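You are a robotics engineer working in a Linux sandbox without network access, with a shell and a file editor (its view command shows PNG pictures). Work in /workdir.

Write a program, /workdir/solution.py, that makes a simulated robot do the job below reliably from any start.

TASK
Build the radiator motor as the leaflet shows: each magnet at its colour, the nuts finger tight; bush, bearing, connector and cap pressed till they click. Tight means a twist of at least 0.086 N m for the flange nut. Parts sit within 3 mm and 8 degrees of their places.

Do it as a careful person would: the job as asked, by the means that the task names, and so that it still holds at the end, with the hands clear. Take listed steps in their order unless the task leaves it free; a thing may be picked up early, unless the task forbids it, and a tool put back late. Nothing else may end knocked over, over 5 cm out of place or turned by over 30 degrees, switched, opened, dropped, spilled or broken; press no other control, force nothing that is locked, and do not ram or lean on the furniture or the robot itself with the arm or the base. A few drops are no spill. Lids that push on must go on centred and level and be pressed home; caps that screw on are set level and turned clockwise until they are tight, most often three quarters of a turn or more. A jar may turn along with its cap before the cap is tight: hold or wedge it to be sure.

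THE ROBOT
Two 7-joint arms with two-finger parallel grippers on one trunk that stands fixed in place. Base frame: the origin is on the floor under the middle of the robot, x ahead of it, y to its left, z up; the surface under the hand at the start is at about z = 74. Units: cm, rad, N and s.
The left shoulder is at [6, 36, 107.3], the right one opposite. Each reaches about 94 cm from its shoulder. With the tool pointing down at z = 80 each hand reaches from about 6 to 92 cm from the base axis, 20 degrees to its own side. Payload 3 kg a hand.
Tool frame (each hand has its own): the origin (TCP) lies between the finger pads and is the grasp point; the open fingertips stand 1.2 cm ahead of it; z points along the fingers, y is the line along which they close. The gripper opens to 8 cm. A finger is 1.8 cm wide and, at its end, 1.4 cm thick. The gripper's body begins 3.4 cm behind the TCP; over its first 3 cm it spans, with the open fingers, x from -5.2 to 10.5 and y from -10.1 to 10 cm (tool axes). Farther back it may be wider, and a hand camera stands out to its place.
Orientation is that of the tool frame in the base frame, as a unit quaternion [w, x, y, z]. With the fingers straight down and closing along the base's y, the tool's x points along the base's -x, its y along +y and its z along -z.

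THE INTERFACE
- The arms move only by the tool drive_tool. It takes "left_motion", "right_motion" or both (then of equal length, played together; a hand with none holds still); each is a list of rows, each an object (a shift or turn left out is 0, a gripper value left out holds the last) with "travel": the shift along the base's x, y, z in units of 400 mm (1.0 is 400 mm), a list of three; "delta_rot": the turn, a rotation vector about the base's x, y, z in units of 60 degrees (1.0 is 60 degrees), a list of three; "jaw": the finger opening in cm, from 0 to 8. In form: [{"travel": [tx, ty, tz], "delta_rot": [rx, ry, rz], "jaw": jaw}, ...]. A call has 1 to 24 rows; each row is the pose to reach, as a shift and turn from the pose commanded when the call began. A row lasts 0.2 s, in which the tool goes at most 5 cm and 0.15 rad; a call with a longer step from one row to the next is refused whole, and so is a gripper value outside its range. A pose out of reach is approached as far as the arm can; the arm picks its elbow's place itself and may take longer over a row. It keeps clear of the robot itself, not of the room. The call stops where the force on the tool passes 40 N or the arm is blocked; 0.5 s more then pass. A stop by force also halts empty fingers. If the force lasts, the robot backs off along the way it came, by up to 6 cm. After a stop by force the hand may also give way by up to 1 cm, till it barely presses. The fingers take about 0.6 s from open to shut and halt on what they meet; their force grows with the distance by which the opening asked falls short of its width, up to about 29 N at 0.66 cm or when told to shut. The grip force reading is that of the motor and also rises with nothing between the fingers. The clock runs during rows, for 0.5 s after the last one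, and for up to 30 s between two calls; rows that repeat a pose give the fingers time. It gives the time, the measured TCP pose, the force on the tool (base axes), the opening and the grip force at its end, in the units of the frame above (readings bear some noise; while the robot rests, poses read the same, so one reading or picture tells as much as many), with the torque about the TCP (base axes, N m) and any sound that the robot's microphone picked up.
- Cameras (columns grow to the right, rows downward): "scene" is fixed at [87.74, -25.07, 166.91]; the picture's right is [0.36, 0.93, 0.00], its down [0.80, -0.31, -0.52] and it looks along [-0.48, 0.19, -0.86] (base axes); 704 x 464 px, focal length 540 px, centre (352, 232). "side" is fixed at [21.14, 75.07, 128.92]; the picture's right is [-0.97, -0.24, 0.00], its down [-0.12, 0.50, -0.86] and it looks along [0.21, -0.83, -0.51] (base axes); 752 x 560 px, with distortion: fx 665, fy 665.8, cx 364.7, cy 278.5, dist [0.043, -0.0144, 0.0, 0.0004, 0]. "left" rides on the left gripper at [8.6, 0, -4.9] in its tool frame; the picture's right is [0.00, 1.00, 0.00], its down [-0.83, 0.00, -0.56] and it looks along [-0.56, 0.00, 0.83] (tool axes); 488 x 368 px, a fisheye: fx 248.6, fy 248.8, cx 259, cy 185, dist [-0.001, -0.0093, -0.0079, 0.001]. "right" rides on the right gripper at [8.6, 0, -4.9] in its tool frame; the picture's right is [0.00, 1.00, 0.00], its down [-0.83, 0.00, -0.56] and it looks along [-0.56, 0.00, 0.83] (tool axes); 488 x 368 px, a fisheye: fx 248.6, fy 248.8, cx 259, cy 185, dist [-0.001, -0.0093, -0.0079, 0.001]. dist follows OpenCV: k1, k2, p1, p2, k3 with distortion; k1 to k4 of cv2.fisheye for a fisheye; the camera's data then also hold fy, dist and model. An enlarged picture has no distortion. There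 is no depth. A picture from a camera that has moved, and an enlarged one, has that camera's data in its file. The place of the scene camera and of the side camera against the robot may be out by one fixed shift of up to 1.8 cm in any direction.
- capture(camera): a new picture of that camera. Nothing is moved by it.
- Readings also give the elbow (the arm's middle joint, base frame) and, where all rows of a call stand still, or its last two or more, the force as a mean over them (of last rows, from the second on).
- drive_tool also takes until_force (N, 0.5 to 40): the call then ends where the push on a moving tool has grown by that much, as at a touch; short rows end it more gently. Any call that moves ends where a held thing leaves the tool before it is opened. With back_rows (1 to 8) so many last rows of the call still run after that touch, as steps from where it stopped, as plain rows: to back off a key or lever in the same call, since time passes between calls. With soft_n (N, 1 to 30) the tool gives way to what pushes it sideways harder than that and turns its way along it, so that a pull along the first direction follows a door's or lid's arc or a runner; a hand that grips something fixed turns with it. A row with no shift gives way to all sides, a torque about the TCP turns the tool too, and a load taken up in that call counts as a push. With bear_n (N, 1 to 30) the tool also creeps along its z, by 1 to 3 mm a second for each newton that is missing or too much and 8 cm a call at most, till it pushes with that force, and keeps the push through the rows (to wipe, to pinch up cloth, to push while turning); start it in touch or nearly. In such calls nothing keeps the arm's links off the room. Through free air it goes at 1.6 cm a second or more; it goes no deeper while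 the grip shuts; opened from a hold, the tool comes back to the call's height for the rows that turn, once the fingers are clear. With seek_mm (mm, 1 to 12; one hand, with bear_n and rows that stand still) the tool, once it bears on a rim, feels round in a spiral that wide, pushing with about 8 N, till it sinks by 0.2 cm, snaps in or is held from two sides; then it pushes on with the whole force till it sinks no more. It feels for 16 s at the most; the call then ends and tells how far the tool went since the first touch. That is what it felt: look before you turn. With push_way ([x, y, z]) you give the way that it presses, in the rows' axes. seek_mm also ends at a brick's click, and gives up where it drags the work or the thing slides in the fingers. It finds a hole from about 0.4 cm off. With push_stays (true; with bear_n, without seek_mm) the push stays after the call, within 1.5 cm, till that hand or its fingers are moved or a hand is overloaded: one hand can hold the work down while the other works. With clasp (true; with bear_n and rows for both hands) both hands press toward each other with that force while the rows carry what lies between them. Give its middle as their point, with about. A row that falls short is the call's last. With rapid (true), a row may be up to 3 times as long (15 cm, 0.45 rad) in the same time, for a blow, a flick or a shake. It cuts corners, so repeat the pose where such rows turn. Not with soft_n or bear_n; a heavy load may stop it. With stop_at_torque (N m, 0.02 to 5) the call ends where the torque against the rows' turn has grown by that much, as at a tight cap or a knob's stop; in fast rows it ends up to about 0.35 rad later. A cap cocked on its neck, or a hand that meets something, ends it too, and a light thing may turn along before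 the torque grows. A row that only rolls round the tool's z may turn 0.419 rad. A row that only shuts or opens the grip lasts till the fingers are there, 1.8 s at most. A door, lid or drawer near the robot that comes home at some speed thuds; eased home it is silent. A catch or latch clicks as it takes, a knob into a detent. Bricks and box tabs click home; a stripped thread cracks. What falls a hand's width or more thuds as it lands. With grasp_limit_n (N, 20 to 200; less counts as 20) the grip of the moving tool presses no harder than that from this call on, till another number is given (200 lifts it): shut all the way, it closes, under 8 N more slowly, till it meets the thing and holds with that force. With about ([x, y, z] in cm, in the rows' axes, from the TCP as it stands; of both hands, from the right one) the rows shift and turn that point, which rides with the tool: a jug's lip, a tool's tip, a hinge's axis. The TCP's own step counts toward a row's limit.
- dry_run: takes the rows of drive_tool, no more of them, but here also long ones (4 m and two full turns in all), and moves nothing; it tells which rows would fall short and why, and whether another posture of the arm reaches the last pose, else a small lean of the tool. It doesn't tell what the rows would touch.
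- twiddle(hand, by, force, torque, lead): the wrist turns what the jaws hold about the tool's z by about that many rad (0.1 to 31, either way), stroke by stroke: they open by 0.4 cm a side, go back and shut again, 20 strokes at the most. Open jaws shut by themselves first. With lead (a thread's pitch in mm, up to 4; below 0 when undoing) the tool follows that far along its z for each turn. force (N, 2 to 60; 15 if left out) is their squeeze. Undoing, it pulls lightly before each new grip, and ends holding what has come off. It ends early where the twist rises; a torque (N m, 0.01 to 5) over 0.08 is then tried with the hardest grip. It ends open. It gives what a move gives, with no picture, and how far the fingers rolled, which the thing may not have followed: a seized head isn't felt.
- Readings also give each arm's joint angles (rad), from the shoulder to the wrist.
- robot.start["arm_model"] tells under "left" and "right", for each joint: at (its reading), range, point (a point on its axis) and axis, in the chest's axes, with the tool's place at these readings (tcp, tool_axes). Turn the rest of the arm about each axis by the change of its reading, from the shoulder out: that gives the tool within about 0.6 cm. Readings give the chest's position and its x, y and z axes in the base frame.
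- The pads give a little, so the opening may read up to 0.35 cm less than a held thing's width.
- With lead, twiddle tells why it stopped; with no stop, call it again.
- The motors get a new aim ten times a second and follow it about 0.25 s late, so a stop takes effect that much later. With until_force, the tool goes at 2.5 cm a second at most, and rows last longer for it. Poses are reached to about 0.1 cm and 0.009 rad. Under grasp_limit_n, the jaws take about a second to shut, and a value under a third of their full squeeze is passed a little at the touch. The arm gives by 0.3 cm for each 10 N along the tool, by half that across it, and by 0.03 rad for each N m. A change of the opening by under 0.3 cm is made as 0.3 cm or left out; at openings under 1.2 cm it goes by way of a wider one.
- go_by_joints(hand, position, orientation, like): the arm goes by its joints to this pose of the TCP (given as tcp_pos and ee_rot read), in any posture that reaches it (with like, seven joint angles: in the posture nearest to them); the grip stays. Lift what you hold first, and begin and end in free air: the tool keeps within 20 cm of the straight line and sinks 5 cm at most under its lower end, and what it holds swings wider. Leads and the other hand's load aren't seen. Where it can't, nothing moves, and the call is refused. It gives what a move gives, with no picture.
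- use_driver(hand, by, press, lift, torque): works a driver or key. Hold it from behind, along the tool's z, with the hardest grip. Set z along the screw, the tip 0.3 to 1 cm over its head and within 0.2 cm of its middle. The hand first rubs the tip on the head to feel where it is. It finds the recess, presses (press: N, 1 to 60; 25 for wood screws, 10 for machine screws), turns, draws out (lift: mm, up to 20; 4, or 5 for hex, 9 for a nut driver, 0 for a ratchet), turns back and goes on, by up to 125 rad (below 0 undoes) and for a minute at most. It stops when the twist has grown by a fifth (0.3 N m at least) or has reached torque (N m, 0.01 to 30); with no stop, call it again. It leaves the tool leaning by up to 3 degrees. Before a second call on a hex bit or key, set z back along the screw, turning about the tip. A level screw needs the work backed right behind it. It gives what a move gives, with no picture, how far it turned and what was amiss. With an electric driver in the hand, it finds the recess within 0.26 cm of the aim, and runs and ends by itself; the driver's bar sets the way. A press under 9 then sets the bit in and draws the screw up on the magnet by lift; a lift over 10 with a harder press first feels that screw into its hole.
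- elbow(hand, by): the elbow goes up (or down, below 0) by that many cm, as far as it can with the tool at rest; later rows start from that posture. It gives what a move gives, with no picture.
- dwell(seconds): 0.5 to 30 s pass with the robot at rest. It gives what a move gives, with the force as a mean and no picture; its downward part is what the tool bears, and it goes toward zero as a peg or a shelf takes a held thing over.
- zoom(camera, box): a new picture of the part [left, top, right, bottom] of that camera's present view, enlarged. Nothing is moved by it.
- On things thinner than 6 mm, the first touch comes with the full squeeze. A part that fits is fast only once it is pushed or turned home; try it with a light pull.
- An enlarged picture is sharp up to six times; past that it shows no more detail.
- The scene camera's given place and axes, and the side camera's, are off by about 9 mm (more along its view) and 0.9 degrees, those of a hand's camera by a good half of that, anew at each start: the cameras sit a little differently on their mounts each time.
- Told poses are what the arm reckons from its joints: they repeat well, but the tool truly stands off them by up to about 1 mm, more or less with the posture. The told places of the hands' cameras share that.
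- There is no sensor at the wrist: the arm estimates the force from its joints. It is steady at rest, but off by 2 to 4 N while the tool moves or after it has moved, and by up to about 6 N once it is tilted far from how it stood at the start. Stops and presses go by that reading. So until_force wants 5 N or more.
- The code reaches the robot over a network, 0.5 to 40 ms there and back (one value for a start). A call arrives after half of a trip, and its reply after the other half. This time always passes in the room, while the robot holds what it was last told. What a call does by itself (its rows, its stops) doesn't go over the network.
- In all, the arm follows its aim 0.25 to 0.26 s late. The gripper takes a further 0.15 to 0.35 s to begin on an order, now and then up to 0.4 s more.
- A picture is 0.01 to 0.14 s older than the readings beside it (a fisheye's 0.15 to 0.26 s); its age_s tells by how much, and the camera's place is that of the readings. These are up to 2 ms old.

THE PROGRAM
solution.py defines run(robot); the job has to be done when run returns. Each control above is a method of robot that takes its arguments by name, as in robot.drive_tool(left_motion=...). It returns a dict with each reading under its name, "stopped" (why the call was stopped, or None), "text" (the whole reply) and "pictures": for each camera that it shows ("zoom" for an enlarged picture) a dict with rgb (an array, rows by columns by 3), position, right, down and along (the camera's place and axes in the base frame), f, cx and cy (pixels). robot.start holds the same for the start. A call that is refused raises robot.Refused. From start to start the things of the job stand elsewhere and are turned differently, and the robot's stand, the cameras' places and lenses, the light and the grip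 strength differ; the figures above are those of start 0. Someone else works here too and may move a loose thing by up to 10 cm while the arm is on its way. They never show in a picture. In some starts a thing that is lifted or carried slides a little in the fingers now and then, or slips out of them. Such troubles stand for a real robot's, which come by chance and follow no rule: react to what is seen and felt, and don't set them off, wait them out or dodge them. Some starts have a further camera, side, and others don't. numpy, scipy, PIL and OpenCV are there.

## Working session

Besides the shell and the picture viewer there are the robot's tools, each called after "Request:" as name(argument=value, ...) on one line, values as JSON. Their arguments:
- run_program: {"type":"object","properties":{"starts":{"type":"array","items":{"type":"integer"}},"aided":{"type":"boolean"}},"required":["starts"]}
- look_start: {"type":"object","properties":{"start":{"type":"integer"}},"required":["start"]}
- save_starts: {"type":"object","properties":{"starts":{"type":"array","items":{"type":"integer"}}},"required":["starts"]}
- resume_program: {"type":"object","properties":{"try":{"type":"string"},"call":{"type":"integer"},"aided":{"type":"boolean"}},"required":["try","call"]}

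Start 0 reads:
t: 0.0
left_tcp_pos: [64.58, 12.65, 105.96]
left_ee_rot: [0.001, 0.0, 1.0, 0.0]
left_force: [0.0, 0.0, 0.0]
left_moment: [0.0, 0.0, 0.0]
left_opening: 8.0
left_grasp_force: 0.0
left_joint angles: [0.309, 0.258, 0.079, 1.758, -0.023, 1.124, 0.393]
left_elbow: [21.09, 30.5, 135.69]
right_tcp_pos: [45.77, -40.86, 101.61]
right_ee_rot: [0.0, 0.0, 1.0, 0.0]
right_force: [0.0, 0.0, 0.0]
right_moment: [0.0, 0.0, 0.0]
right_opening: 8.0
right_grasp_force: 0.0
right_joint angles: [-0.157, -0.377, 0.035, 2.618, 0.017, 0.901, -0.134]
right_elbow: [2.1, -35.11, 139.71]
chest position: [-0.0, -0.01, 107.3]
chest axes: [[1.0, 0.0004, 0.0], [-0.0004, 1.0, 0.0], [0.0, 0.0, 1.0]]
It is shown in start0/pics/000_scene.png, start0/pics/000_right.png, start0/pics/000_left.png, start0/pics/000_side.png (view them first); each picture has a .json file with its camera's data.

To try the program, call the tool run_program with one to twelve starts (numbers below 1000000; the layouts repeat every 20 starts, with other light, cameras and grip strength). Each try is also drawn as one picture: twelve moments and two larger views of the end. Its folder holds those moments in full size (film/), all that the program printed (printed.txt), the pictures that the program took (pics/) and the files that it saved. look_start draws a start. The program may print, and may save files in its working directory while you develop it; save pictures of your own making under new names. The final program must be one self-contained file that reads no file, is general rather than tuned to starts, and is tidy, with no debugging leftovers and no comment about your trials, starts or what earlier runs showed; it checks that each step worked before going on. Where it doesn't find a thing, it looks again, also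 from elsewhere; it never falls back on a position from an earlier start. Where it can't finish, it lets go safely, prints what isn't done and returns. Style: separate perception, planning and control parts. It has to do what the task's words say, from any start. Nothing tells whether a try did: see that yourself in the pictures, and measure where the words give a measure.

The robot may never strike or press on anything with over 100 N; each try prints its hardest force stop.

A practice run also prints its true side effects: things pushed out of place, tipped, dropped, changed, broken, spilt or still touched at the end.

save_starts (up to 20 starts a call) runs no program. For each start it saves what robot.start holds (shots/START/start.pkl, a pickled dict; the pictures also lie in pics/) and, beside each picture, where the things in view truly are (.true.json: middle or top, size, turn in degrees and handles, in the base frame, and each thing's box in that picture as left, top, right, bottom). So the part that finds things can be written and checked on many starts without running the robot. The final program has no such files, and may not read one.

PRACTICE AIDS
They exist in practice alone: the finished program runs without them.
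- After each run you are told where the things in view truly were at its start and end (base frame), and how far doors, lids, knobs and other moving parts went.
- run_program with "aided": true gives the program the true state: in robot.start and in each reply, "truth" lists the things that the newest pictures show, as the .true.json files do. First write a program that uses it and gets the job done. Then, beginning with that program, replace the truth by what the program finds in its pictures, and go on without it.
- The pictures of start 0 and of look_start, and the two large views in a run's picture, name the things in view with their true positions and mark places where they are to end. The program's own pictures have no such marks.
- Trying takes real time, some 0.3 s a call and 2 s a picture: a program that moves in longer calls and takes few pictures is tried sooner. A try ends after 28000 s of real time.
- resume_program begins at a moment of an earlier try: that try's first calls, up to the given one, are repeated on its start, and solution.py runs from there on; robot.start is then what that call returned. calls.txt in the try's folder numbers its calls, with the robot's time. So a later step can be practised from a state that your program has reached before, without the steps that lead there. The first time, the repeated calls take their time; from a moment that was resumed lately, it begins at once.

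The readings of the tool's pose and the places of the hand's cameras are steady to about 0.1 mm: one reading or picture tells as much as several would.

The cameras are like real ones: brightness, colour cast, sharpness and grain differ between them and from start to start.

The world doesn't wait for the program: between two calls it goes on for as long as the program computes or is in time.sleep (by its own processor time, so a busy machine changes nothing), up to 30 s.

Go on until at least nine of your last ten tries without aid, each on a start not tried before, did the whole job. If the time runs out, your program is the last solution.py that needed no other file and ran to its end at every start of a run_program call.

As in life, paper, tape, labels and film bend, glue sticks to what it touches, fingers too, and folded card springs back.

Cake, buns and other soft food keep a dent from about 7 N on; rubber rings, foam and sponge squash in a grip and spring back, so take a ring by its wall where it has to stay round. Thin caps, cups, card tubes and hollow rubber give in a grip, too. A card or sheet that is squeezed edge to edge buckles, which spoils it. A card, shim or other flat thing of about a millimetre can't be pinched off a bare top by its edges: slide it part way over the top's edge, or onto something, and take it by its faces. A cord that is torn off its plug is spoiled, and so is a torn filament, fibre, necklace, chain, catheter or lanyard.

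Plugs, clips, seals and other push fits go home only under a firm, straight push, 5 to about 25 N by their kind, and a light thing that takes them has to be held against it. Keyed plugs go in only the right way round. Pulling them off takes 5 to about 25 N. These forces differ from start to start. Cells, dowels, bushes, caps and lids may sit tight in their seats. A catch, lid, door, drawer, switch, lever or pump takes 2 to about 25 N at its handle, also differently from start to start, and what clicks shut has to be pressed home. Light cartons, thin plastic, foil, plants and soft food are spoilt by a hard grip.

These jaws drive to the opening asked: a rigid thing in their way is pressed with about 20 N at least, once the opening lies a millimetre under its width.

```bash
cd /workdir; ls -laR . | head -60; cat start0/pics/*.json; nproc; free -g; python3 -c "import cv2,scipy,numpy;print(cv2.__version__,scipy.__version__,numpy.__version__)"
```

```text
.:
total 16
drwxr-xr-x  4 agent agent 4096 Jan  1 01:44 .
drwxr-xr-x 22 root  root  4096 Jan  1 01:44 ..
drwxr-xr-x  2 agent agent 4096 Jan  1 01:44 pics
drwxr-xr-x  3 agent agent 4096 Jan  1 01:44 start0

./pics:
total 8
drwxr-xr-x 2 agent agent 4096 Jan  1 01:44 .
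drwxr-xr-x 4 agent agent 4096 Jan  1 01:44 ..

./start0:
total 12
drwxr-xr-x 3 agent agent 4096 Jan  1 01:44 .
drwxr-xr-x 4 agent agent 4096 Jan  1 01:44 ..
drwxr-xr-x 2 agent agent 4096 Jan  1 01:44 pics

./start0/pics:
total 1556
drwxr-xr-x 2 agent agent   4096 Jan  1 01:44 .
drwxr-xr-x 3 agent agent   4096 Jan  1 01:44 ..
-rw-r--r-- 1 agent agent    270 Jan  1  1970 000_left.json
-rw-r--r-- 1 agent agent 251801 Jan  1  1970 000_left.png
-rw-r--r-- 1 agent agent    270 Jan  1  1970 000_right.json
-rw-r--r-- 1 agent agent 231995 Jan  1  1970 000_right.png
-rw-r--r-- 1 agent agent    196 Jan  1  1970 000_scene.json
-rw-r--r-- 1 agent agent 485276 Jan  1  1970 000_scene.png
-rw-r--r-- 1 agent agent    271 Jan  1  1970 000_side.json
-rw-r--r-- 1 agent agent 591972 Jan  1  1970 000_side.png
{"position": [55.94, 12.62, 110.81], "right": [0.0015, 1.0, 0.0006], "down": [0.8264, -0.0015, 0.5632], "along": [0.5632, -0.0004, -0.8264], "f": 248.6, "cx": 259.0, "cy": 185.0, "fy": 248.8, "dist": [-0.001, -0.0093, -0.0079, 0.001], "model": "fisheye", "age_s": 0.205}{"position": [37.21, -40.77, 106.61], "right": [0.0008, 1.0, 0.0012], "down": [0.8266, -0.0013, 0.5628], "along": [0.5628, 0.0005, -0.8266], "f": 248.6, "cx": 259.0, "cy": 185.0, "fy": 248.8, "dist": [-0.001, -0.0093, -0.0079, 0.001], "model": "fisheye", "age_s": 0.184}{"position": [87.74, -25.07, 166.91], "right": [0.3592, 0.9333, 0.0], "down": [0.7993, -0.3076, -0.5163], "along": [-0.4818, 0.1854, -0.8564], "f": 540.1, "cx": 352.0, "cy": 232.0, "age_s": 0.118}{"position": [21.14, 75.07, 128.92], "right": [-0.9705, -0.2412, 0.0], "down": [-0.1236, 0.4973, -0.8587], "along": [0.2071, -0.8334, -0.5124], "f": 665.0, "cx": 364.7, "cy": 278.5, "fy": 665.8, "dist": [0.043, -0.0144, 0.0, 0.0004, 0], "model": "radial", "age_s": 0.113}2
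               total        used        free      shared  buff/cache   available
Mem:               3           0           3           0           0           3
Swap:              0           0           0
4.12.0 1.16.1 2.3.5
```

View /workdir/start0/pics/000_scene.png

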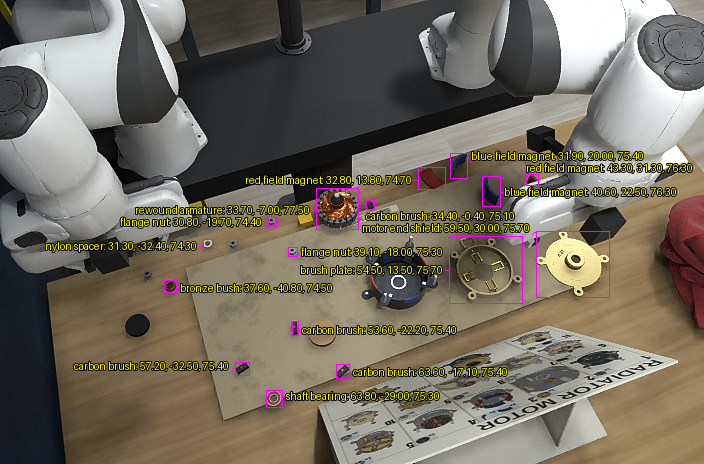

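View /workdir/start0/pics/000_right.png

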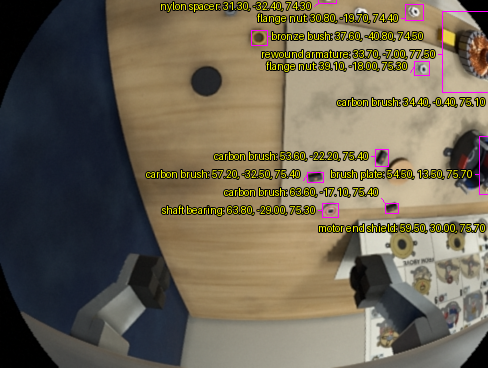

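View /workdir/start0/pics/000_left.png

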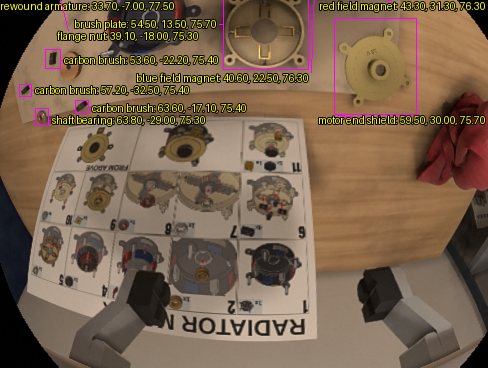

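View /workdir/start0/pics/000_side.png

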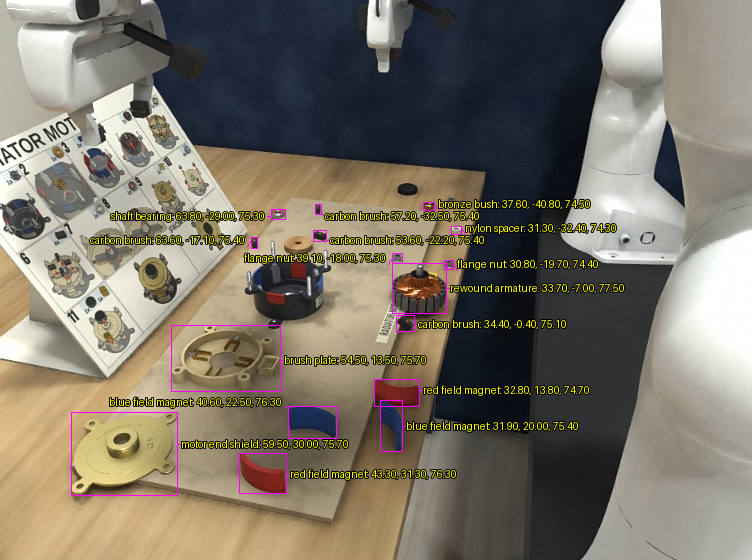

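Request:
save_starts(starts=[0,1,2,3,4,5,6,7,8,9,10,11,12,13,14,15,16,17,18,19])

```text
shots/0: start.pkl, pics/000_scene.true.json, pics/000_right.true.json, pics/000_left.true.json, pics/000_side.true.json
shots/1: start.pkl, pics/000_scene.true.json, pics/000_right.true.json, pics/000_left.true.json, pics/000_side.true.json
shots/2: start.pkl, pics/000_scene.true.json, pics/000_right.true.json, pics/000_left.true.json, pics/000_side.true.json
shots/3: start.pkl, pics/000_scene.true.json, pics/000_right.true.json, pics/000_left.true.json, pics/000_side.true.json
shots/4: start.pkl, pics/000_scene.true.json, pics/000_right.true.json, pics/000_left.true.json, pics/000_side.true.json
shots/5: start.pkl, pics/000_scene.true.json, pics/000_right.true.json, pics/000_left.true.json, pics/000_side.true.json
shots/6: start.pkl, pics/000_scene.true.json, pics/000_right.true.json, pics/000_left.true.json, pics/000_side.true.json
shots/7: start.pkl, pics/000_scene.true.json, pics/000_right.true.json, pics/000_left.true.json, pics/000_side.true.json
shots/8: start.pkl, pics/000_scene.true.json, pics/000_right.true.json, pics/000_left.true.json, pics/000_side.true.json
shots/9: start.pkl, pics/000_scene.true.json, pics/000_right.true.json, pics/000_left.true.json, pics/000_side.true.json
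shots/10: start.pkl, pics/000_scene.true.json, pics/000_right.true.json, pics/000_left.true.json, pics/000_side.true.json
shots/11: start.pkl, pics/000_scene.true.json, pics/000_right.true.json, pics/000_left.true.json, pics/000_side.true.json
shots/12: start.pkl, pics/000_scene.true.json, pics/000_right.true.json, pics/000_left.true.json, pics/000_side.true.json
shots/13: start.pkl, pics/000_scene.true.json, pics/000_right.true.json, pics/000_left.true.json, pics/000_side.true.json
shots/14: start.pkl, pics/000_scene.true.json, pics/000_right.true.json, pics/000_left.true.json, pics/000_side.true.json
shots/15: start.pkl, pics/000_scene.true.json, pics/000_right.true.json, pics/000_left.true.json, pics/000_side.true.json
shots/16: start.pkl, pics/000_scene.true.json, pics/000_right.true.json, pics/000_left.true.json, pics/000_side.true.json
shots/17: start.pkl, pics/000_scene.true.json, pics/000_right.true.json, pics/000_left.true.json, pics/000_side.true.json
shots/18: start.pkl, pics/000_scene.true.json, pics/000_right.true.json, pics/000_left.true.json, pics/000_side.true.json
shots/19: start.pkl, pics/000_scene.true.json, pics/000_right.true.json, pics/000_left.true.json, pics/000_side.true.json
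```

```bash
cd /workdir; ls -R shots/0; cat shots/0/pics/000_scene.true.json; python3 -c "
import pickle
d=pickle.load(open('shots/0/start.pkl','rb'))
for k,v in d.items():
    if k=='pictures':
        for c,p in v.items(): print(c,{a:(b if a!='rgb' else b.shape) for a,b in p.items()})
    else: print(k,repr(v)[:2500])
"
```

```text
shots/0:
pics
start.pkl

shots/0/pics:
000_left.json
000_left.png
000_left.true.json
000_right.json
000_right.png
000_right.true.json
000_scene.json
000_scene.png
000_scene.true.json
000_side.json
000_side.png
000_side.true.json
{"time_s": 0.0, "things": [{"name": "red field magnet", "centre": [43.3, 31.3, 76.3], "size": [1.3, 5.5, 2.9], "yaw": 77.0, "tilt": 0, "foot_top_z": [74.9, 77.8], "box": [526, 174, 538, 185]}, {"name": "blue field magnet", "centre": [40.6, 22.5, 76.3], "size": [1.3, 5.5, 2.9], "yaw": -90.0, "tilt": 0, "foot_top_z": [74.9, 77.8], "box": [482, 176, 500, 206]}, {"name": "red field magnet", "centre": [32.8, 13.8, 74.7], "size": [1.3, 5.5, 2.9], "yaw": 10.0, "tilt": 90, "foot_top_z": [73.6, 75.7], "box": [418, 167, 445, 189]}, {"name": "blue field magnet", "centre": [31.9, 20.0, 75.4], "size": [1.3, 5.5, 2.9], "yaw": -147.0, "tilt": 0, "foot_top_z": [74.0, 76.9], "box": [450, 153, 467, 178]}, {"name": "rewound armature", "centre": [33.7, -7.0, 77.5], "size": [8.0, 8.0, 7.0], "yaw": -2.0, "tilt": 0, "foot_top_z": [74.0, 81.0], "box": [316, 188, 358, 229]}, {"name": "brush plate", "centre": [54.5, 13.5, 75.7], "size": [10.7, 12.4, 1.6], "yaw": -90.0, "tilt": 0, "foot_top_z": [74.9, 76.5], "box": [449, 236, 522, 303]}, {"name": "carbon brush", "centre": [57.2, -32.5, 75.4], "size": [2.1, 0.9, 1.1], "yaw": -75.0, "tilt": 0, "foot_top_z": [74.9, 76.0], "box": [235, 362, 249, 375]}, {"name": "carbon brush", "centre": [34.4, -0.4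, 75.1], "size": [2.1, 0.9, 1.1], "yaw": 177.0, "tilt": 38, "foot_top_z": [74.0, 76.2], "box": [366, 200, 374, 209]}, {"name": "carbon brush", "centre": [63.6, -17.1, 75.4], "size": [2.1, 0.9, 1.1], "yaw": -68.0, "tilt": 0, "foot_top_z": [74.9, 76.0], "box": [336, 364, 349, 378]}, {"name": "carbon brush", "centre": [53.6, -22.2, 75.4], "size": [2.1, 0.9, 1.1], "yaw": 164.0, "tilt": 0, "foot_top_z": [74.9, 76.0], "box": [292, 321, 298, 335]}, {"name": "nylon spacer", "centre": [31.3, -32.4, 74.3], "size": [1.7, 1.7, 0.6], "yaw": -118.0, "tilt": 0, "foot_top_z": [74.0, 74.6], "box": [203, 239, 213, 249]}, {"name": "motor end shield", "centre": [59.5, 30.0, 75.7], "size": [10.9, 10.5, 1.6], "yaw": -64.0, "tilt": 0, "foot_top_z": [74.9, 76.5], "box": [536, 231, 609, 297]}, {"name": "bronze bush", "centre": [37.6, -40.8, 74.5], "size": [2.0, 2.0, 1.0], "yaw": 112.0, "tilt": 0, "foot_top_z": [74.0, 75.0], "box": [164, 280, 176, 292]}, {"name": "shaft bearing", "centre": [63.8, -29.0, 75.3], "size": [2.6, 2.6, 0.8], "yaw": 56.0, "tilt": 0, "foot_top_z": [74.9, 75.7], "box": [266, 390, 282, 407]}, {"name": "flange nut", "centre": [39.1, -18.0, 75.3], "size": [1.6, 1.6, 0.9], "yaw": -90.0, "tilt": 0, "foot_top_z": [74.9, 75.8], "box": [288, 247, 297, 256]}, {"name": "flange nut", "centre": [30.8, -19.7, 74.4], "size": [1.6, 1.6, 0.9], "yaw": 4.0, "tilt": 0, "foot_top_z": [74.0, 74.9], "box": [268, 217, 276, 226]}]}stopped None
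text 't: 0.0\nleft_tcp_pos: [64.58, 12.65, 105.96]\nleft_ee_rot: [0.001, 0.0, 1.0, 0.0]\nleft_force: [0.0, 0.0, 0.0]\nleft_moment: [0.0, 0.0, 0.0]\nleft_opening: 8.0\nleft_grasp_force: 0.0\nleft_joint angles: [0.309, 0.258, 0.079, 1.758, -0.023, 1.124, 0.393]\nleft_elbow: [21.09, 30.5, 135.69]\nright_tcp_pos: [45.77, -40.86, 101.61]\nright_ee_rot: [0.0, 0.0, 1.0, 0.0]\nright_force: [0.0, 0.0, 0.0]\nright_moment: [0.0, 0.0, 0.0]\nright_opening: 8.0\nright_grasp_force: 0.0\nright_joint angles: [-0.157, -0.377, 0.035, 2.618, 0.017, 0.901, -0.134]\nright_elbow: [2.1, -35.11, 139.71]\nchest position: [-0.0, -0.01, 107.3]\nchest axes: [[1.0, 0.0004, 0.0], [-0.0004, 1.0, 0.0], [0.0, 0.0, 1.0]]'
t 0.0
left_tcp_pos [64.58, 12.65, 105.96]
left_ee_rot [0.001, 0.0, 1.0, 0.0]
left_force [0.0, 0.0, 0.0]
left_moment [0.0, 0.0, 0.0]
left_opening 8.0
left_grasp_force 0.0
left_joint angles [0.309, 0.258, 0.079, 1.758, -0.023, 1.124, 0.393]
left_elbow [21.09, 30.5, 135.69]
right_tcp_pos [45.77, -40.86, 101.61]
right_ee_rot [0.0, 0.0, 1.0, 0.0]
right_force [0.0, 0.0, 0.0]
right_moment [0.0, 0.0, 0.0]
right_opening 8.0
right_grasp_force 0.0
right_joint angles [-0.157, -0.377, 0.035, 2.618, 0.017, 0.901, -0.134]
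right_elbow [2.1, -35.11, 139.71]
chest position [-0.0, -0.01, 107.3]
chest axes [[1.0, 0.0004, 0.0], [-0.0004, 1.0, 0.0], [0.0, 0.0, 1.0]]
scene {'position': array([ 87.74, -25.07, 166.91]), 'right': array([0.3592, 0.9333, 0.    ]), 'down': array([ 0.7993, -0.3076, -0.5163]), 'along': array([-0.4818,  0.1854, -0.8564]), 'f': 540.1, 'cx': 352.0, 'cy': 232.0, 'age_s': 0.118, 'rgb': (464, 704, 3)}
right {'position': array([ 37.21, -40.77, 106.61]), 'right': array([8.0e-04, 1.0e+00, 1.2e-03]), 'down': array([ 0.8266, -0.0013,  0.5628]), 'along': array([ 5.628e-01,  5.000e-04, -8.266e-01]), 'f': 248.6, 'cx': 259.0, 'cy': 185.0, 'fy': 248.8, 'dist': array([-0.001 , -0.0093, -0.0079,  0.001 ]), 'model': 'fisheye', 'age_s': 0.184, 'rgb': (368, 488, 3)}
left {'position': array([ 55.94,  12.62, 110.81]), 'right': array([1.5e-03, 1.0e+00, 6.0e-04]), 'down': array([ 0.8264, -0.0015,  0.5632]), 'along': array([ 5.632e-01, -4.000e-04, -8.264e-01]), 'f': 248.6, 'cx': 259.0, 'cy': 185.0, 'fy': 248.8, 'dist': array([-0.001 , -0.0093, -0.0079,  0.001 ]), 'model': 'fisheye', 'age_s': 0.205, 'rgb': (368, 488, 3)}
side {'position': array([ 21.14,  75.07, 128.92]), 'right': array([-0.9705, -0.2412,  0.    ]), 'down': array([-0.1236,  0.4973, -0.8587]), 'along': array([ 0.2071, -0.8334, -0.5124]), 'f': 665.0, 'cx': 364.7, 'cy': 278.5, 'fy': 665.8, 'dist': array([ 0.043 , -0.0144,  0.    ,  0.0004,  0.    ]), 'model': 'radial', 'age_s': 0.113, 'rgb': (560, 752, 3)}
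arm_model {'left': {'at': [0.30875, 0.25883, 0.07837, 1.75772, -0.02251, 1.12469, 0.39357], 'range': [[-2.86234, 2.86234], [-1.72788, 1.72788], [-2.86234, 2.86234], [0.10472, 3.03687], [-2.86234, 2.86234], [-0.57596, 3.12414], [-3.64774, 2.07694]], 'point': [[6.0, 36.0, 0.0], [6.0, 36.0, 0.0], [13.71, 33.54, 30.55], [21.08, 30.51, 28.44], [56.43, 16.0, 19.36], [56.43, 16.0, 19.36], [64.57, 12.62, 8.67]], 'axis': [[0.0, 0.0, -1.0], [0.3039, 0.9527, 0.0], [-0.2438, 0.0778, -0.9667], [0.3751, 0.9268, -0.0201], [-0.8334, 0.3467, 0.4304], [0.3842, 0.9233, 0.0003], [-0.0013, 0.0002, 1.0]], 'slides': [False, False, False, False, False, False, False], 'tcp': [64.59, 12.62, -1.33], 'tool_axes': [[-1.0, 0.0008, -0.0013], [0.0008, 1.0, -0.0002], [0.0013, -0.0002, -1.0]]}, 'right': {'at': [-0.15691, -0.37699, 0.03421, 2.61799, 0.01658, 0.90024, -0.13526], 'range': [[-2.86234, 2.86234], [-1.72788, 1.72788], [-2.86234, 2.86234], [0.10472, 3.03687], [-2.86234, 2.86234], [-0.57596, 3.12414], [-3.64774, 2.07694]], 'point': [[6.0, -36.0, 0.0], [6.0, -36.0, 0.0], [-5.49, -34.18, 29.38], [2.13, -35.1, 32.42], [37.04, -39.71, 15.02], [37.04, -39.71, 15.02], [45.76, -40.89, 4.33]], 'axis': [[0.0, 0.0, 1.0], [0.1562, 0.9877, 0.0], [-0.3635, 0.0575, 0.9298], [0.1247, 0.9921, -0.0126], [0.7765, -0.1055, -0.6213], [0.1349, 0.9909, 0.0004], [0.0003, 0.0004, -1.0]], 'slides': [False, False, False, False, False, False, False], 'tcp': [45.77, -40.89, -5.67], 'tool_axes': [[-1.0, 0.0002, -0.0003], [0.0002, 1.0, 0.0004], [0.0003, 0.0004, -1.0]]}}
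```

```bash
cd /workdir; python3 -c "
import cv2,numpy as np
ims=[cv2.imread(f'shots/{i}/pics/000_scene.png') for i in range(20)]
print([i.shape for i in ims])
for k in range(2):
    s=[cv2.resize(i,(704,464)) for i in ims[k*6+1:k*6+7]]
    cv2.imwrite(f'pics/m{k}.png',np.vstack([np.hstack(s[j*2:j*2+2]) for j in range(3)]))
"
python3 - <<'E'
import json,glob,pickle
for s in range(20):
    T={}
    for f in glob.glob(f'/workdir/shots/{s}/pics/*.true.json'):
        for t in json.load(open(f))['things']:
            T[(t['name'],tuple(t['centre']))]=t
    d=pickle.load(open(f'/workdir/shots/{s}/start.pkl','rb'))
    print(s,list(d['pictures']),d['left_tcp_pos'],d['right_tcp_pos'],d['chest position'])
    if s<4:
      for k,t in sorted(T.items()): print('   ',t['name'],t['centre'],t['size'],t['yaw'],t['tilt'],t['foot_top_z'],{a:b for a,b in t.items() if a not in ('name','centre','size','yaw','tilt','foot_top_z','box')})
E
```

```text
[(464, 704, 3), (464, 704, 3), (464, 704, 3), (464, 704, 3), (464, 704, 3), (464, 704, 3), (464, 704, 3), (464, 704, 3), (464, 704, 3), (464, 704, 3), (464, 704, 3), (464, 704, 3), (464, 704, 3), (464, 704, 3), (464, 704, 3), (464, 704, 3), (464, 704, 3), (464, 704, 3), (464, 704, 3), (464, 704, 3)]
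0 ['scene', 'right', 'left', 'side'] [64.58, 12.65, 105.96] [45.77, -40.86, 101.61] [-0.0, -0.01, 107.3]
    blue field magnet [31.9, 20.0, 75.4] [1.3, 5.5, 2.9] -147.0 0 [74.0, 76.9] {}
    blue field magnet [40.6, 22.5, 76.3] [1.3, 5.5, 2.9] -90.0 0 [74.9, 77.8] {}
    bronze bush [37.6, -40.8, 74.5] [2.0, 2.0, 1.0] 112.0 0 [74.0, 75.0] {}
    brush plate [54.5, 13.5, 75.7] [10.7, 12.4, 1.6] -90.0 0 [74.9, 76.5] {}
    carbon brush [34.4, -0.4, 75.1] [2.1, 0.9, 1.1] 177.0 38 [74.0, 76.2] {}
    carbon brush [53.6, -22.2, 75.4] [2.1, 0.9, 1.1] 164.0 0 [74.9, 76.0] {}
    carbon brush [57.2, -32.5, 75.4] [2.1, 0.9, 1.1] -75.0 0 [74.9, 76.0] {}
    carbon brush [63.6, -17.1, 75.4] [2.1, 0.9, 1.1] -68.0 0 [74.9, 76.0] {}
    flange nut [30.8, -19.7, 74.4] [1.6, 1.6, 0.9] 4.0 0 [74.0, 74.9] {}
    flange nut [39.1, -18.0, 75.3] [1.6, 1.6, 0.9] -90.0 0 [74.9, 75.8] {}
    motor end shield [59.5, 30.0, 75.7] [10.9, 10.5, 1.6] -64.0 0 [74.9, 76.5] {}
    nylon spacer [31.3, -32.4, 74.3] [1.7, 1.7, 0.6] -118.0 0 [74.0, 74.6] {}
    red field magnet [32.8, 13.8, 74.7] [1.3, 5.5, 2.9] 10.0 90 [73.6, 75.7] {}
    red field magnet [43.3, 31.3, 76.3] [1.3, 5.5, 2.9] 77.0 0 [74.9, 77.8] {}
    rewound armature [33.7, -7.0, 77.5] [8.0, 8.0, 7.0] -2.0 0 [74.0, 81.0] {}
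    shaft bearing [63.8, -29.0, 75.3] [2.6, 2.6, 0.8] 56.0 0 [74.9, 75.7] {}
1 ['scene', 'right', 'left', 'side'] [48.13, 6.21, 103.69] [47.61, -35.01, 102.15] [0.02, -0.01, 107.29]
    blue field magnet [26.5, 20.7, 75.4] [1.3, 5.5, 2.9] -10.0 0 [74.0, 76.9] {}
    blue field magnet [35.6, 22.5, 76.3] [1.3, 5.5, 2.9] -90.0 0 [74.9, 77.8] {}
    bronze bush [56.4, -28.7, 75.4] [2.0, 2.0, 1.0] -54.0 0 [74.9, 75.9] {}
    brush plate [45.7, 13.1, 75.7] [10.7, 12.4, 1.6] -105.0 0 [74.9, 76.5] {}
    carbon brush [28.4, -19.8, 74.5] [2.1, 0.9, 1.1] -161.0 0 [74.0, 75.1] {}
    carbon brush [32.7, -2.3, 75.4] [2.1, 0.9, 1.1] 109.0 0 [74.9, 76.0] {}
    carbon brush [46.6, -21.2, 75.4] [2.1, 0.9, 1.1] -11.0 0 [74.9, 76.0] {}
    carbon brush [52.9, -38.2, 75.1] [2.1, 0.9, 1.1] 114.0 35 [74.0, 76.2] {}
    flange nut [30.4, -24.0, 75.3] [1.6, 1.6, 0.9] -34.0 0 [74.9, 75.8] {}
    flange nut [34.1, -18.0, 75.3] [1.6, 1.6, 0.9] -90.0 0 [74.9, 75.8] {}
    motor end shield [59.1, 28.4, 75.7] [10.9, 10.5, 1.6] -75.0 9 [73.9, 77.5] {}
    nylon spacer [26.3, -35.9, 74.3] [1.7, 1.7, 0.6] -115.0 0 [74.0, 74.6] {}
    red field magnet [30.8, 14.7, 76.3] [1.3, 5.5, 2.9] 112.0 0 [74.9, 77.8] {}
    red field magnet [41.6, 30.5, 76.3] [1.3, 5.5, 2.9] -37.0 0 [74.9, 77.8] {}
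    rewound armature [65.9, -33.1, 77.5] [8.0, 8.0, 7.0] 79.0 0 [74.0, 81.0] {}
    shaft bearing [27.5, -15.9, 74.4] [2.6, 2.6, 0.8] -128.0 0 [74.0, 74.8] {}
2 ['scene', 'right', 'left', 'side'] [65.7, 16.14, 105.51] [57.92, -30.84, 108.91] [-0.03, -0.0, 107.32]
    blue field magnet [32.4, 11.7, 74.6] [1.3, 5.5, 2.9] -16.0 90 [73.6, 75.7] {}
    blue field magnet [40.6, 22.5, 76.3] [1.3, 5.5, 2.9] -90.0 0 [74.9, 77.8] {}
    bronze bush [42.8, -21.7, 75.4] [2.0, 2.0, 1.0] -89.0 0 [74.9, 75.9] {}
    brush plate [54.5, 13.5, 75.7] [10.7, 12.4, 1.6] -90.0 0 [74.9, 76.5] {}
    carbon brush [38.8, -37.0, 75.4] [2.1, 0.9, 1.1] -77.0 0 [74.9, 76.0] {}
    carbon brush [43.9, -15.4, 75.4] [2.1, 0.9, 1.1] 19.0 0 [74.9, 76.0] {}
    carbon brush [50.2, -35.1, 75.4] [2.1, 0.9, 1.1] 90.0 0 [74.9, 76.0] {}
    carbon brush [51.0, -21.5, 75.4] [2.1, 0.9, 1.1] 133.0 0 [74.9, 76.0] {}
    flange nut [31.8, -19.0, 74.4] [1.6, 1.6, 0.9] 136.0 0 [74.0, 74.9] {}
    flange nut [39.1, -18.0, 75.3] [1.6, 1.6, 0.9] -90.0 0 [74.9, 75.8] {}
    motor end shield [63.0, 27.6, 75.7] [10.9, 10.5, 1.6] 152.0 0 [74.9, 76.5] {}
    nylon spacer [32.0, -44.9, 74.3] [1.7, 1.7, 0.6] 117.0 0 [74.0, 74.6] {}
    red field magnet [40.6, 10.5, 76.3] [1.3, 5.5, 2.9] -90.0 0 [74.9, 77.8] {}
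    red field magnet [46.1, 31.7, 76.3] [1.3, 5.5, 2.9] 81.0 0 [74.9, 77.8] {}
    rewound armature [33.6, 0.6, 77.5] [8.0, 8.0, 7.0] -64.0 0 [74.0, 81.0] {}
    shaft bearing [48.5, -42.1, 74.4] [2.6, 2.6, 0.8] -125.0 0 [74.0, 74.8] {}
3 ['scene', 'right', 'left', 'side'] [62.61, 14.01, 106.24] [55.55, -39.23, 110.52] [0.01, 0.0, 107.31]
    blue field magnet [27.2, 23.7, 75.4] [1.3, 5.5, 2.9] -79.0 0 [74.0, 76.9] {}
    blue field magnet [35.6, 27.5, 76.3] [1.3, 5.5, 2.9] -90.0 0 [74.9, 77.8] {}
    bronze bush [66.9, -28.7, 74.5] [2.0, 2.0, 1.0] -168.0 0 [74.0, 75.0] {}
    brush plate [52.4, 17.3, 75.7] [10.7, 12.4, 1.6] 94.0 0 [74.9, 76.5] {}
    carbon brush [27.4, -18.2, 74.5] [2.1, 0.9, 1.1] -119.0 0 [74.0, 75.1] {}
    carbon brush [28.3, 5.0, 74.5] [2.1, 0.9, 1.1] 139.0 0 [74.0, 75.1] {}
    carbon brush [35.0, -36.1, 74.5] [2.1, 0.9, 1.1] -176.0 0 [74.0, 75.1] {}
    carbon brush [57.0, -20.4, 75.4] [2.1, 0.9, 1.1] 48.0 0 [74.9, 76.0] {}
    flange nut [32.9, -19.4, 75.3] [1.6, 1.6, 0.9] 38.0 0 [74.9, 75.8] {}
    flange nut [34.1, -13.0, 75.3] [1.6, 1.6, 0.9] -90.0 0 [74.9, 75.8] {}
    motor end shield [58.1, 33.8, 75.7] [10.9, 10.5, 1.6] 77.0 0 [74.9, 76.5] {}
    nylon spacer [59.3, -36.2, 74.3] [1.7, 1.7, 0.6] -64.0 0 [74.0, 74.6] {}
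    red field magnet [32.7, 10.7, 76.3] [1.3, 5.5, 2.9] 42.0 0 [74.9, 77.8] {}
    red field magnet [40.9, 34.7, 76.3] [1.3, 5.5, 2.9] -164.0 0 [74.9, 77.8] {}
    rewound armature [51.1, -13.0, 78.4] [8.0, 8.0, 7.0] -90.0 0 [74.9, 81.9] {}
    shaft bearing [44.7, -26.2, 75.3] [2.6, 2.6, 0.8] -176.0 0 [74.9, 75.7] {}
4 ['scene', 'right', 'left', 'side'] [64.57, 10.65, 110.5] [48.62, -38.62, 106.59] [0.0, 0.0, 107.31]
5 ['scene', 'right', 'left', 'side'] [59.38, 3.3, 102.77] [42.9, -37.38, 108.14] [-0.0, 0.01, 107.31]
6 ['scene', 'right', 'left', 'side'] [53.34, -3.0, 109.35] [48.07, -41.17, 103.97] [0.01, -0.01, 107.3]
7 ['scene', 'right', 'left', 'side'] [52.39, 22.39, 104.12] [62.23, -26.5, 107.09] [-0.0, 0.01, 107.31]
8 ['scene', 'right', 'left', 'side'] [58.83, 13.06, 108.05] [40.14, -36.74, 105.0] [0.0, 0.01, 107.29]
9 ['scene', 'right', 'left', 'side'] [54.11, 1.19, 109.72] [38.54, -34.3, 110.57] [0.01, 0.02, 107.32]
10 ['scene', 'right', 'left', 'side'] [50.02, 12.9, 107.75] [54.35, -24.3, 106.95] [0.01, 0.0, 107.32]
11 ['scene', 'right', 'left', 'side'] [60.39, 3.66, 101.32] [48.46, -42.62, 101.14] [-0.0, 0.0, 107.3]
12 ['scene', 'right', 'left', 'side'] [66.07, 16.74, 101.11] [50.56, -36.79, 104.73] [-0.0, 0.0, 107.3]
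13 ['scene', 'right', 'left', 'side'] [54.54, 9.22, 109.78] [47.46, -29.01, 109.53] [0.0, 0.02, 107.29]
14 ['scene', 'right', 'left', 'side'] [67.24, 10.64, 106.68] [47.1, -35.56, 110.3] [-0.01, 0.0, 107.31]
15 ['scene', 'right', 'left', 'side'] [59.7, 29.59, 106.86] [53.83, -28.99, 106.88] [-0.0, -0.01, 107.31]
16 ['scene', 'right', 'left', 'side'] [48.29, 4.33, 102.48] [49.18, -43.48, 101.71] [-0.02, -0.01, 107.3]
17 ['scene', 'right', 'left', 'side'] [56.83, 1.03, 102.13] [45.25, -37.37, 100.39] [-0.01, -0.0, 107.3]
18 ['scene', 'right', 'left', 'side'] [62.09, 11.46, 109.91] [37.55, -35.12, 100.64] [-0.01, -0.01, 107.29]
19 ['scene', 'right', 'left', 'side'] [63.37, -4.18, 100.85] [40.42, -53.59, 100.53] [0.0, -0.01, 107.3]
```

View /workdir/pics/m0.png

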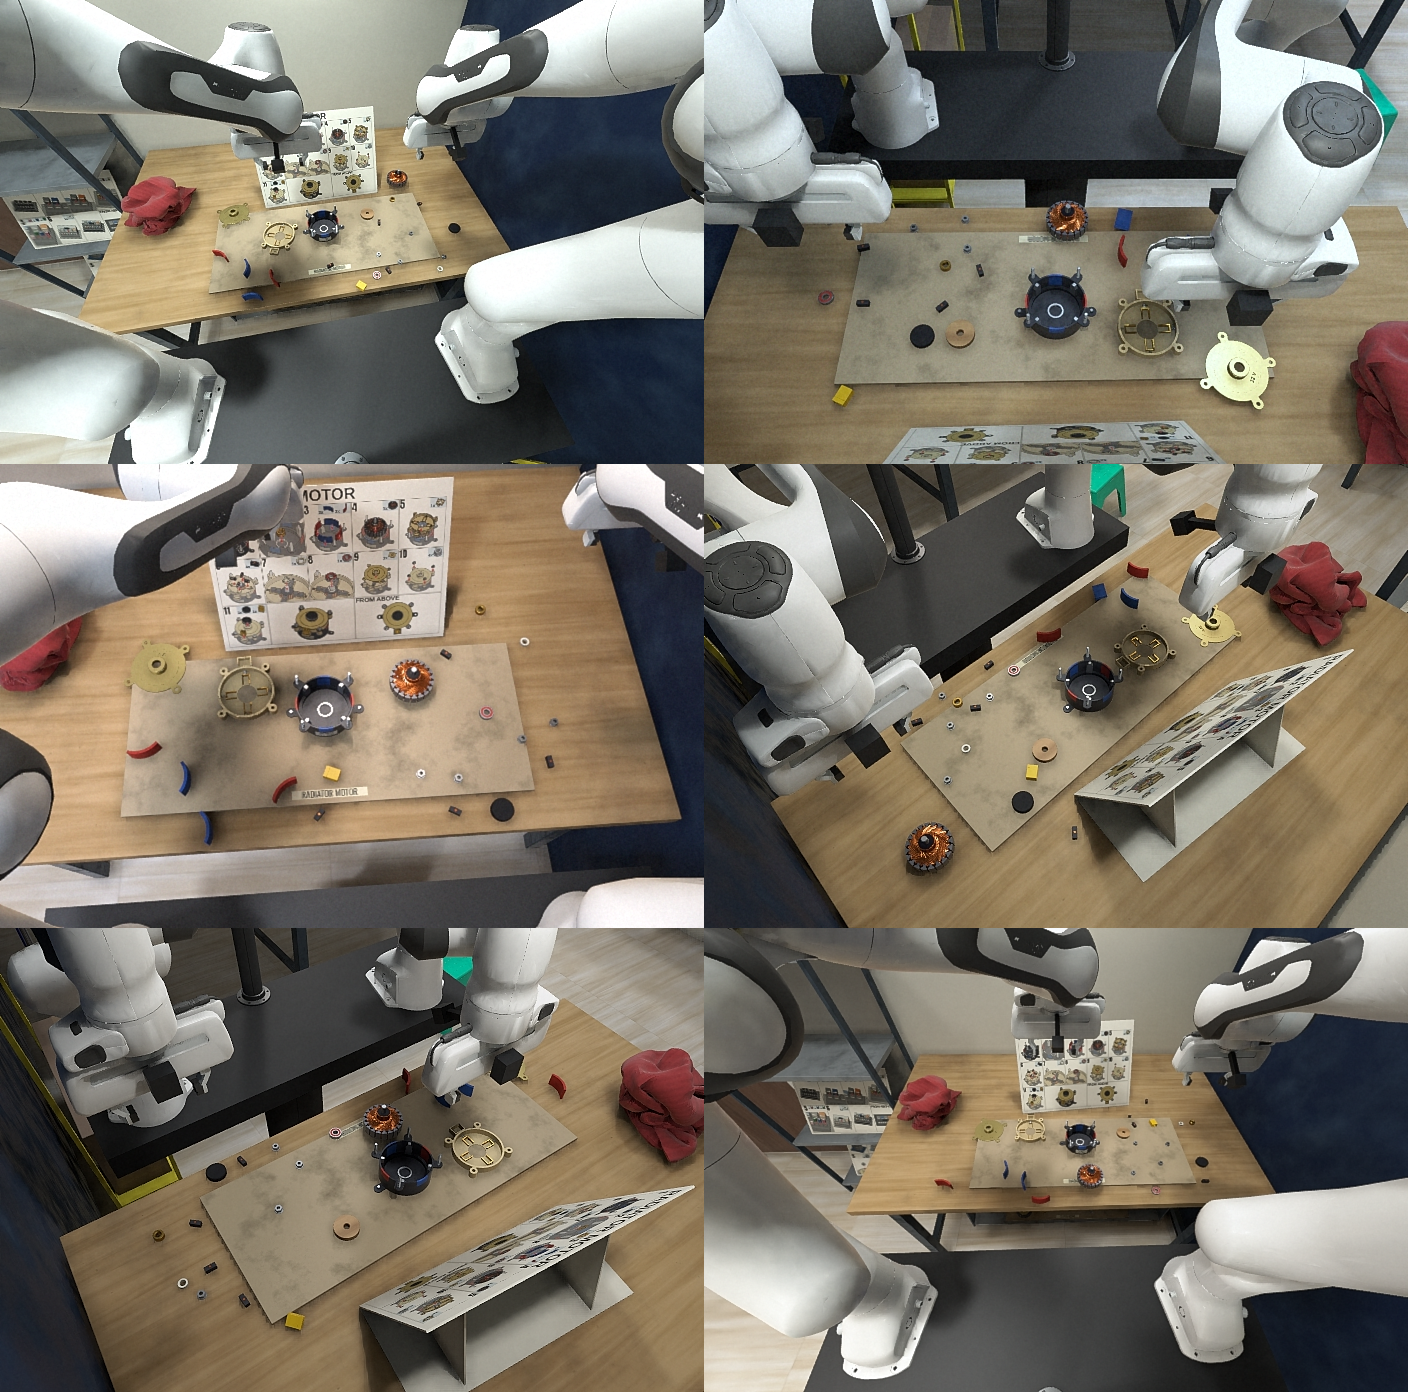

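```bash
cd /workdir; cat > base.py <<'E'
import numpy as np, cv2, json, pickle
from scipy.spatial.transform import Rotation as Rot
def q2R(q): return Rot.from_quat([q[1],q[2],q[3],q[0]]).as_matrix()
def R2q(R):
    q=Rot.from_matrix(R).as_quat(); return [float(q[3]),float(q[0]),float(q[1]),float(q[2])]
DOWN=np.diag([-1.,1,-1])
def Rz(a): return Rot.from_rotvec([0,0,np.radians(a)]).as_matrix()
def Ry(a): return Rot.from_rotvec([0,np.radians(a),0]).as_matrix()
class B:
    def __init__(s,robot):
        s.r=robot; s.last=robot.start
    def pose(s,h): return np.array(s.last[h+'_tcp_pos']),q2R(s.last[h+'_ee_rot'])
    def go(s,h,p,R,jaw=None,step=4.5,**kw):
        for _ in range(4):
            p0,R0=s.pose(h); d=np.array(p)-p0; rv=Rot.from_matrix(R@R0.T).as_rotvec()
            n=int(max(1,np.ceil(np.linalg.norm(d)/step),np.ceil(np.linalg.norm(rv)/0.14)))
            rows=[dict(travel=(d*k/n/40).tolist(),delta_rot=(rv*k/n/np.radians(60)).tolist()) for k in range(1,min(n,24)+1)]
            if jaw is not None:
                for r in rows: r['jaw']=jaw
            s.last=s.r.drive_tool(**{h+'_motion':rows},**kw)
            if n<=24: break
        return s.last
    def save(s,name,pic):
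        pickle.dump(pic,open(name+'.pkl','wb'))
E
cat > e1.py <<'E'
def run(robot):
    b=B(robot)
    print(robot.start.get('truth'))
    r=b.go('left',[62,-4,98],Ry(-20)@DOWN)
    print(r['text']); print(r.keys(), list(r['pictures']))
    r=robot.capture(camera='left'); print(r['text'])
    r=robot.zoom(camera='left',box=[100,20,400,260]); print(r['text']); print({k:(v if k!='rgb' else v.shape) for k,v in r['pictures']['zoom'].items()})
E
cat base.py e1.py > solution.py
```

```text
(no output)
```

Request:
run_program(starts=[0], aided=true)

```text
start 0: the program ran to its end; ended at 2 s after 3 calls; force stops 0; side effects: none; picture: runs/002_start0/film.png
truly, at the start (base frame, cm): red field magnet middle [43.3, 31.3, 76.3], turned 77.0 degrees; blue field magnet middle [40.6, 22.5, 76.3], turned -90.0 degrees; red field magnet middle [32.8, 13.8, 74.7], turned 10.0 degrees; blue field magnet middle [31.9, 20.0, 75.4], turned -147.0 degrees; rewound armature middle [33.7, -7.0, 77.5], turned -2.0 degrees; brush plate middle [54.5, 13.5, 75.7], turned -90.0 degrees; carbon brush middle [57.2, -32.5, 75.4], turned -75.0 degrees; carbon brush middle [34.4, -0.4, 75.1], turned 177.0 degrees; carbon brush middle [63.6, -17.1, 75.4], turned -68.0 degrees; carbon brush middle [53.6, -22.2, 75.4], turned 164.0 degrees; nylon spacer middle [31.3, -32.4, 74.3], turned -118.0 degrees; motor end shield middle [59.5, 30.0, 75.7], turned -64.0 degrees; bronze bush middle [37.6, -40.8, 74.5], turned 112.0 degrees; shaft bearing middle [63.8, -29.0, 75.3], turned 56.0 degrees; flange nut middle [39.1, -18.0, 75.3], turned -90.0 degrees; flange nut middle [30.8, -19.7, 74.4], turned 4.0 degrees
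truly, at the end (base frame, cm): red field magnet middle [43.3, 31.3, 76.3], turned 77.0 degrees; blue field magnet middle [40.6, 22.5, 76.3], turned -90.0 degrees; red field magnet middle [32.8, 13.8, 74.7], turned 10.0 degrees; blue field magnet middle [31.9, 20.0, 75.4], turned -147.0 degrees; rewound armature middle [33.7, -7.0, 77.5], turned -2.0 degrees; brush plate middle [54.5, 13.5, 75.7], turned -90.0 degrees; carbon brush middle [57.2, -32.5, 75.4], turned -75.0 degrees; carbon brush middle [34.4, -0.4, 75.1], turned 177.0 degrees; carbon brush middle [63.6, -17.1, 75.4], turned -68.0 degrees; carbon brush middle [53.6, -22.2, 75.4], turned 164.0 degrees; nylon spacer middle [31.3, -32.4, 74.3], turned -118.0 degrees; motor end shield middle [59.5, 30.0, 75.7], turned -64.0 degrees; bronze bush middle [37.6, -40.8, 74.5], turned 112.0 degrees; shaft bearing middle [63.8, -29.0, 75.3], turned 56.0 degrees; flange nut middle [39.1, -18.0, 75.3], turned -90.0 degrees; flange nut middle [30.8, -19.7, 74.4], turned 4.0 degrees
e': [2.1, 0.9, 1.1], 'yaw': -68.0, 'tilt': 0, 'foot_top_z': [74.9, 76.0]}, {'name': 'carbon brush', 'centre': [53.6, -22.2, 75.4], 'size': [2.1, 0.9, 1.1], 'yaw': 164.0, 'tilt': 0, 'foot_top_z': [74.9, 76.0]}, {'name': 'nylon spacer', 'centre': [31.3, -32.4, 74.3], 'size': [1.7, 1.7, 0.6], 'yaw': -118.0, 'tilt': 0, 'foot_top_z': [74.0, 74.6]}, {'name': 'motor end shield', 'centre': [59.5, 30.0, 75.7], 'size': [10.9, 10.5, 1.6], 'yaw': -64.0, 'tilt': 0, 'foot_top_z': [74.9, 76.5]}, {'name': 'bronze bush', 'centre': [37.6, -40.8, 74.5], 'size': [2.0, 2.0, 1.0], 'yaw': 112.0, 'tilt': 0, 'foot_top_z': [74.0, 75.0]}, {'name': 'shaft bearing', 'centre': [63.8, -29.0, 75.3], 'size': [2.6, 2.6, 0.8], 'yaw': 56.0, 'tilt': 0, 'foot_top_z': [74.9, 75.7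]}, {'name': 'flange nut', 'centre': [39.1, -18.0, 75.3], 'size': [1.6, 1.6, 0.9], 'yaw': -90.0, 'tilt': 0, 'foot_top_z': [74.9, 75.8]}, {'name': 'flange nut', 'centre': [30.8, -19.7, 74.4], 'size': [1.6, 1.6, 0.9], 'yaw': 4.0, 'tilt': 0, 'foot_top_z': [74.0, 74.9]}]
t: 1.7
left_tcp_pos: [61.99, -4.13, 97.94]
left_ee_rot: [0.175, 0.002, 0.985, -0.001]
left_force: [-1.1, 2.1, -0.2]
left_moment: [-0.13, 0.02, -0.1]
left_opening: 8.0
left_grasp_force: 0.1
left_joint angles: [0.59, 0.398, 0.063, 1.852, -0.391, 0.642, 0.927]
left_elbow: [22.21, 24.5, 133.2]
right_tcp_pos: [45.77, -40.9, 101.6]
right_ee_rot: [0.0, 0.0, 1.0, 0.0]
right_force: [-1.4, -1.3, 2.1]
right_moment: [-0.08, -0.15, 0.0]
right_opening: 8.0
right_grasp_force: 0.1
right_joint angles: [-0.157, -0.377, 0.035, 2.618, 0.016, 0.901, -0.134]
right_elbow: [2.1, -35.11, 139.71]
left joints allow a turn about the tool's z of: [4.887, -1.222]
chest position: [0.01, -0.04, 107.3]
chest axes: [[1.0, -0.0001, -0.0001], [0.0001, 1.0, 0.0002], [0.0001, -0.0002, 1.0]]
dict_keys(['stopped', 'text', 't', 'left_tcp_pos', 'left_ee_rot', 'left_force', 'left_moment', 'left_opening', 'left_grasp_force', 'left_joint angles', 'left_elbow', 'right_tcp_pos', 'right_ee_rot', 'right_force', 'right_moment', 'right_opening', 'right_grasp_force', 'right_joint angles', 'right_elbow', "left joints allow a turn about the tool's z of", 'chest position', 'chest axes', 'truth', 'pictures']) []
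taken
1.14 times; it has an f, cx and cy of its own
{'position': array([52.19, -4.11, 99.57]), 'right': array([3.8e-03, 1.0e+00, 6.0e-04]), 'down': array([ 0.583 , -0.0026,  0.8124]), 'along': array([ 0.8124, -0.0028, -0.583 ]), 'f': 282.9, 'cx': 264.8, 'cy': 329.4, 'age_s': 0.209, 'rgb': (488, 488, 3)}
```

```bash
cd /workdir; ls -R runs/002_start0; cat runs/002_start0/calls.txt; head -c 600 runs/002_start0/printed.txt; ls runs
```

```text
runs/002_start0:
calls.txt
film
film.png
pics
printed.txt
solution.py

runs/002_start0/film:
00_0s.png
01_0s.png
02_0s.png
03_0s.png
04_0s.png
05_0s.png
06_2s.png
07_2s.png
08_2s.png
09_2s.png
10_2s.png
11_2s.png

runs/002_start0/pics:
000_left.json
000_left.png
000_right.json
000_right.png
000_scene.json
000_scene.png
000_side.json
000_side.png
002_left.json
002_left.png
003_zoom.json
003_zoom.png
1 1.7 s drive_tool
2 1.7 s capture
3 1.7 s zoom
[{'name': 'red field magnet', 'centre': [43.3, 31.3, 76.3], 'size': [1.3, 5.5, 2.9], 'yaw': 77.0, 'tilt': 0, 'foot_top_z': [74.9, 77.8]}, {'name': 'blue field magnet', 'centre': [40.6, 22.5, 76.3], 'size': [1.3, 5.5, 2.9], 'yaw': -90.0, 'tilt': 0, 'foot_top_z': [74.9, 77.8]}, {'name': 'red field magnet', 'centre': [32.8, 13.8, 74.7], 'size': [1.3, 5.5, 2.9], 'yaw': 10.0, 'tilt': 90, 'foot_top_z': [73.6, 75.7]}, {'name': 'blue field magnet', 'centre': [31.9, 20.0, 75.4], 'size': [1.3, 5.5, 2.9], 'yaw': -147.0, 'tilt': 0, 'foot_top_z': [74.0, 76.9]}, {'name': 'rewound armature', 'centre': [33.7,002_start0
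```

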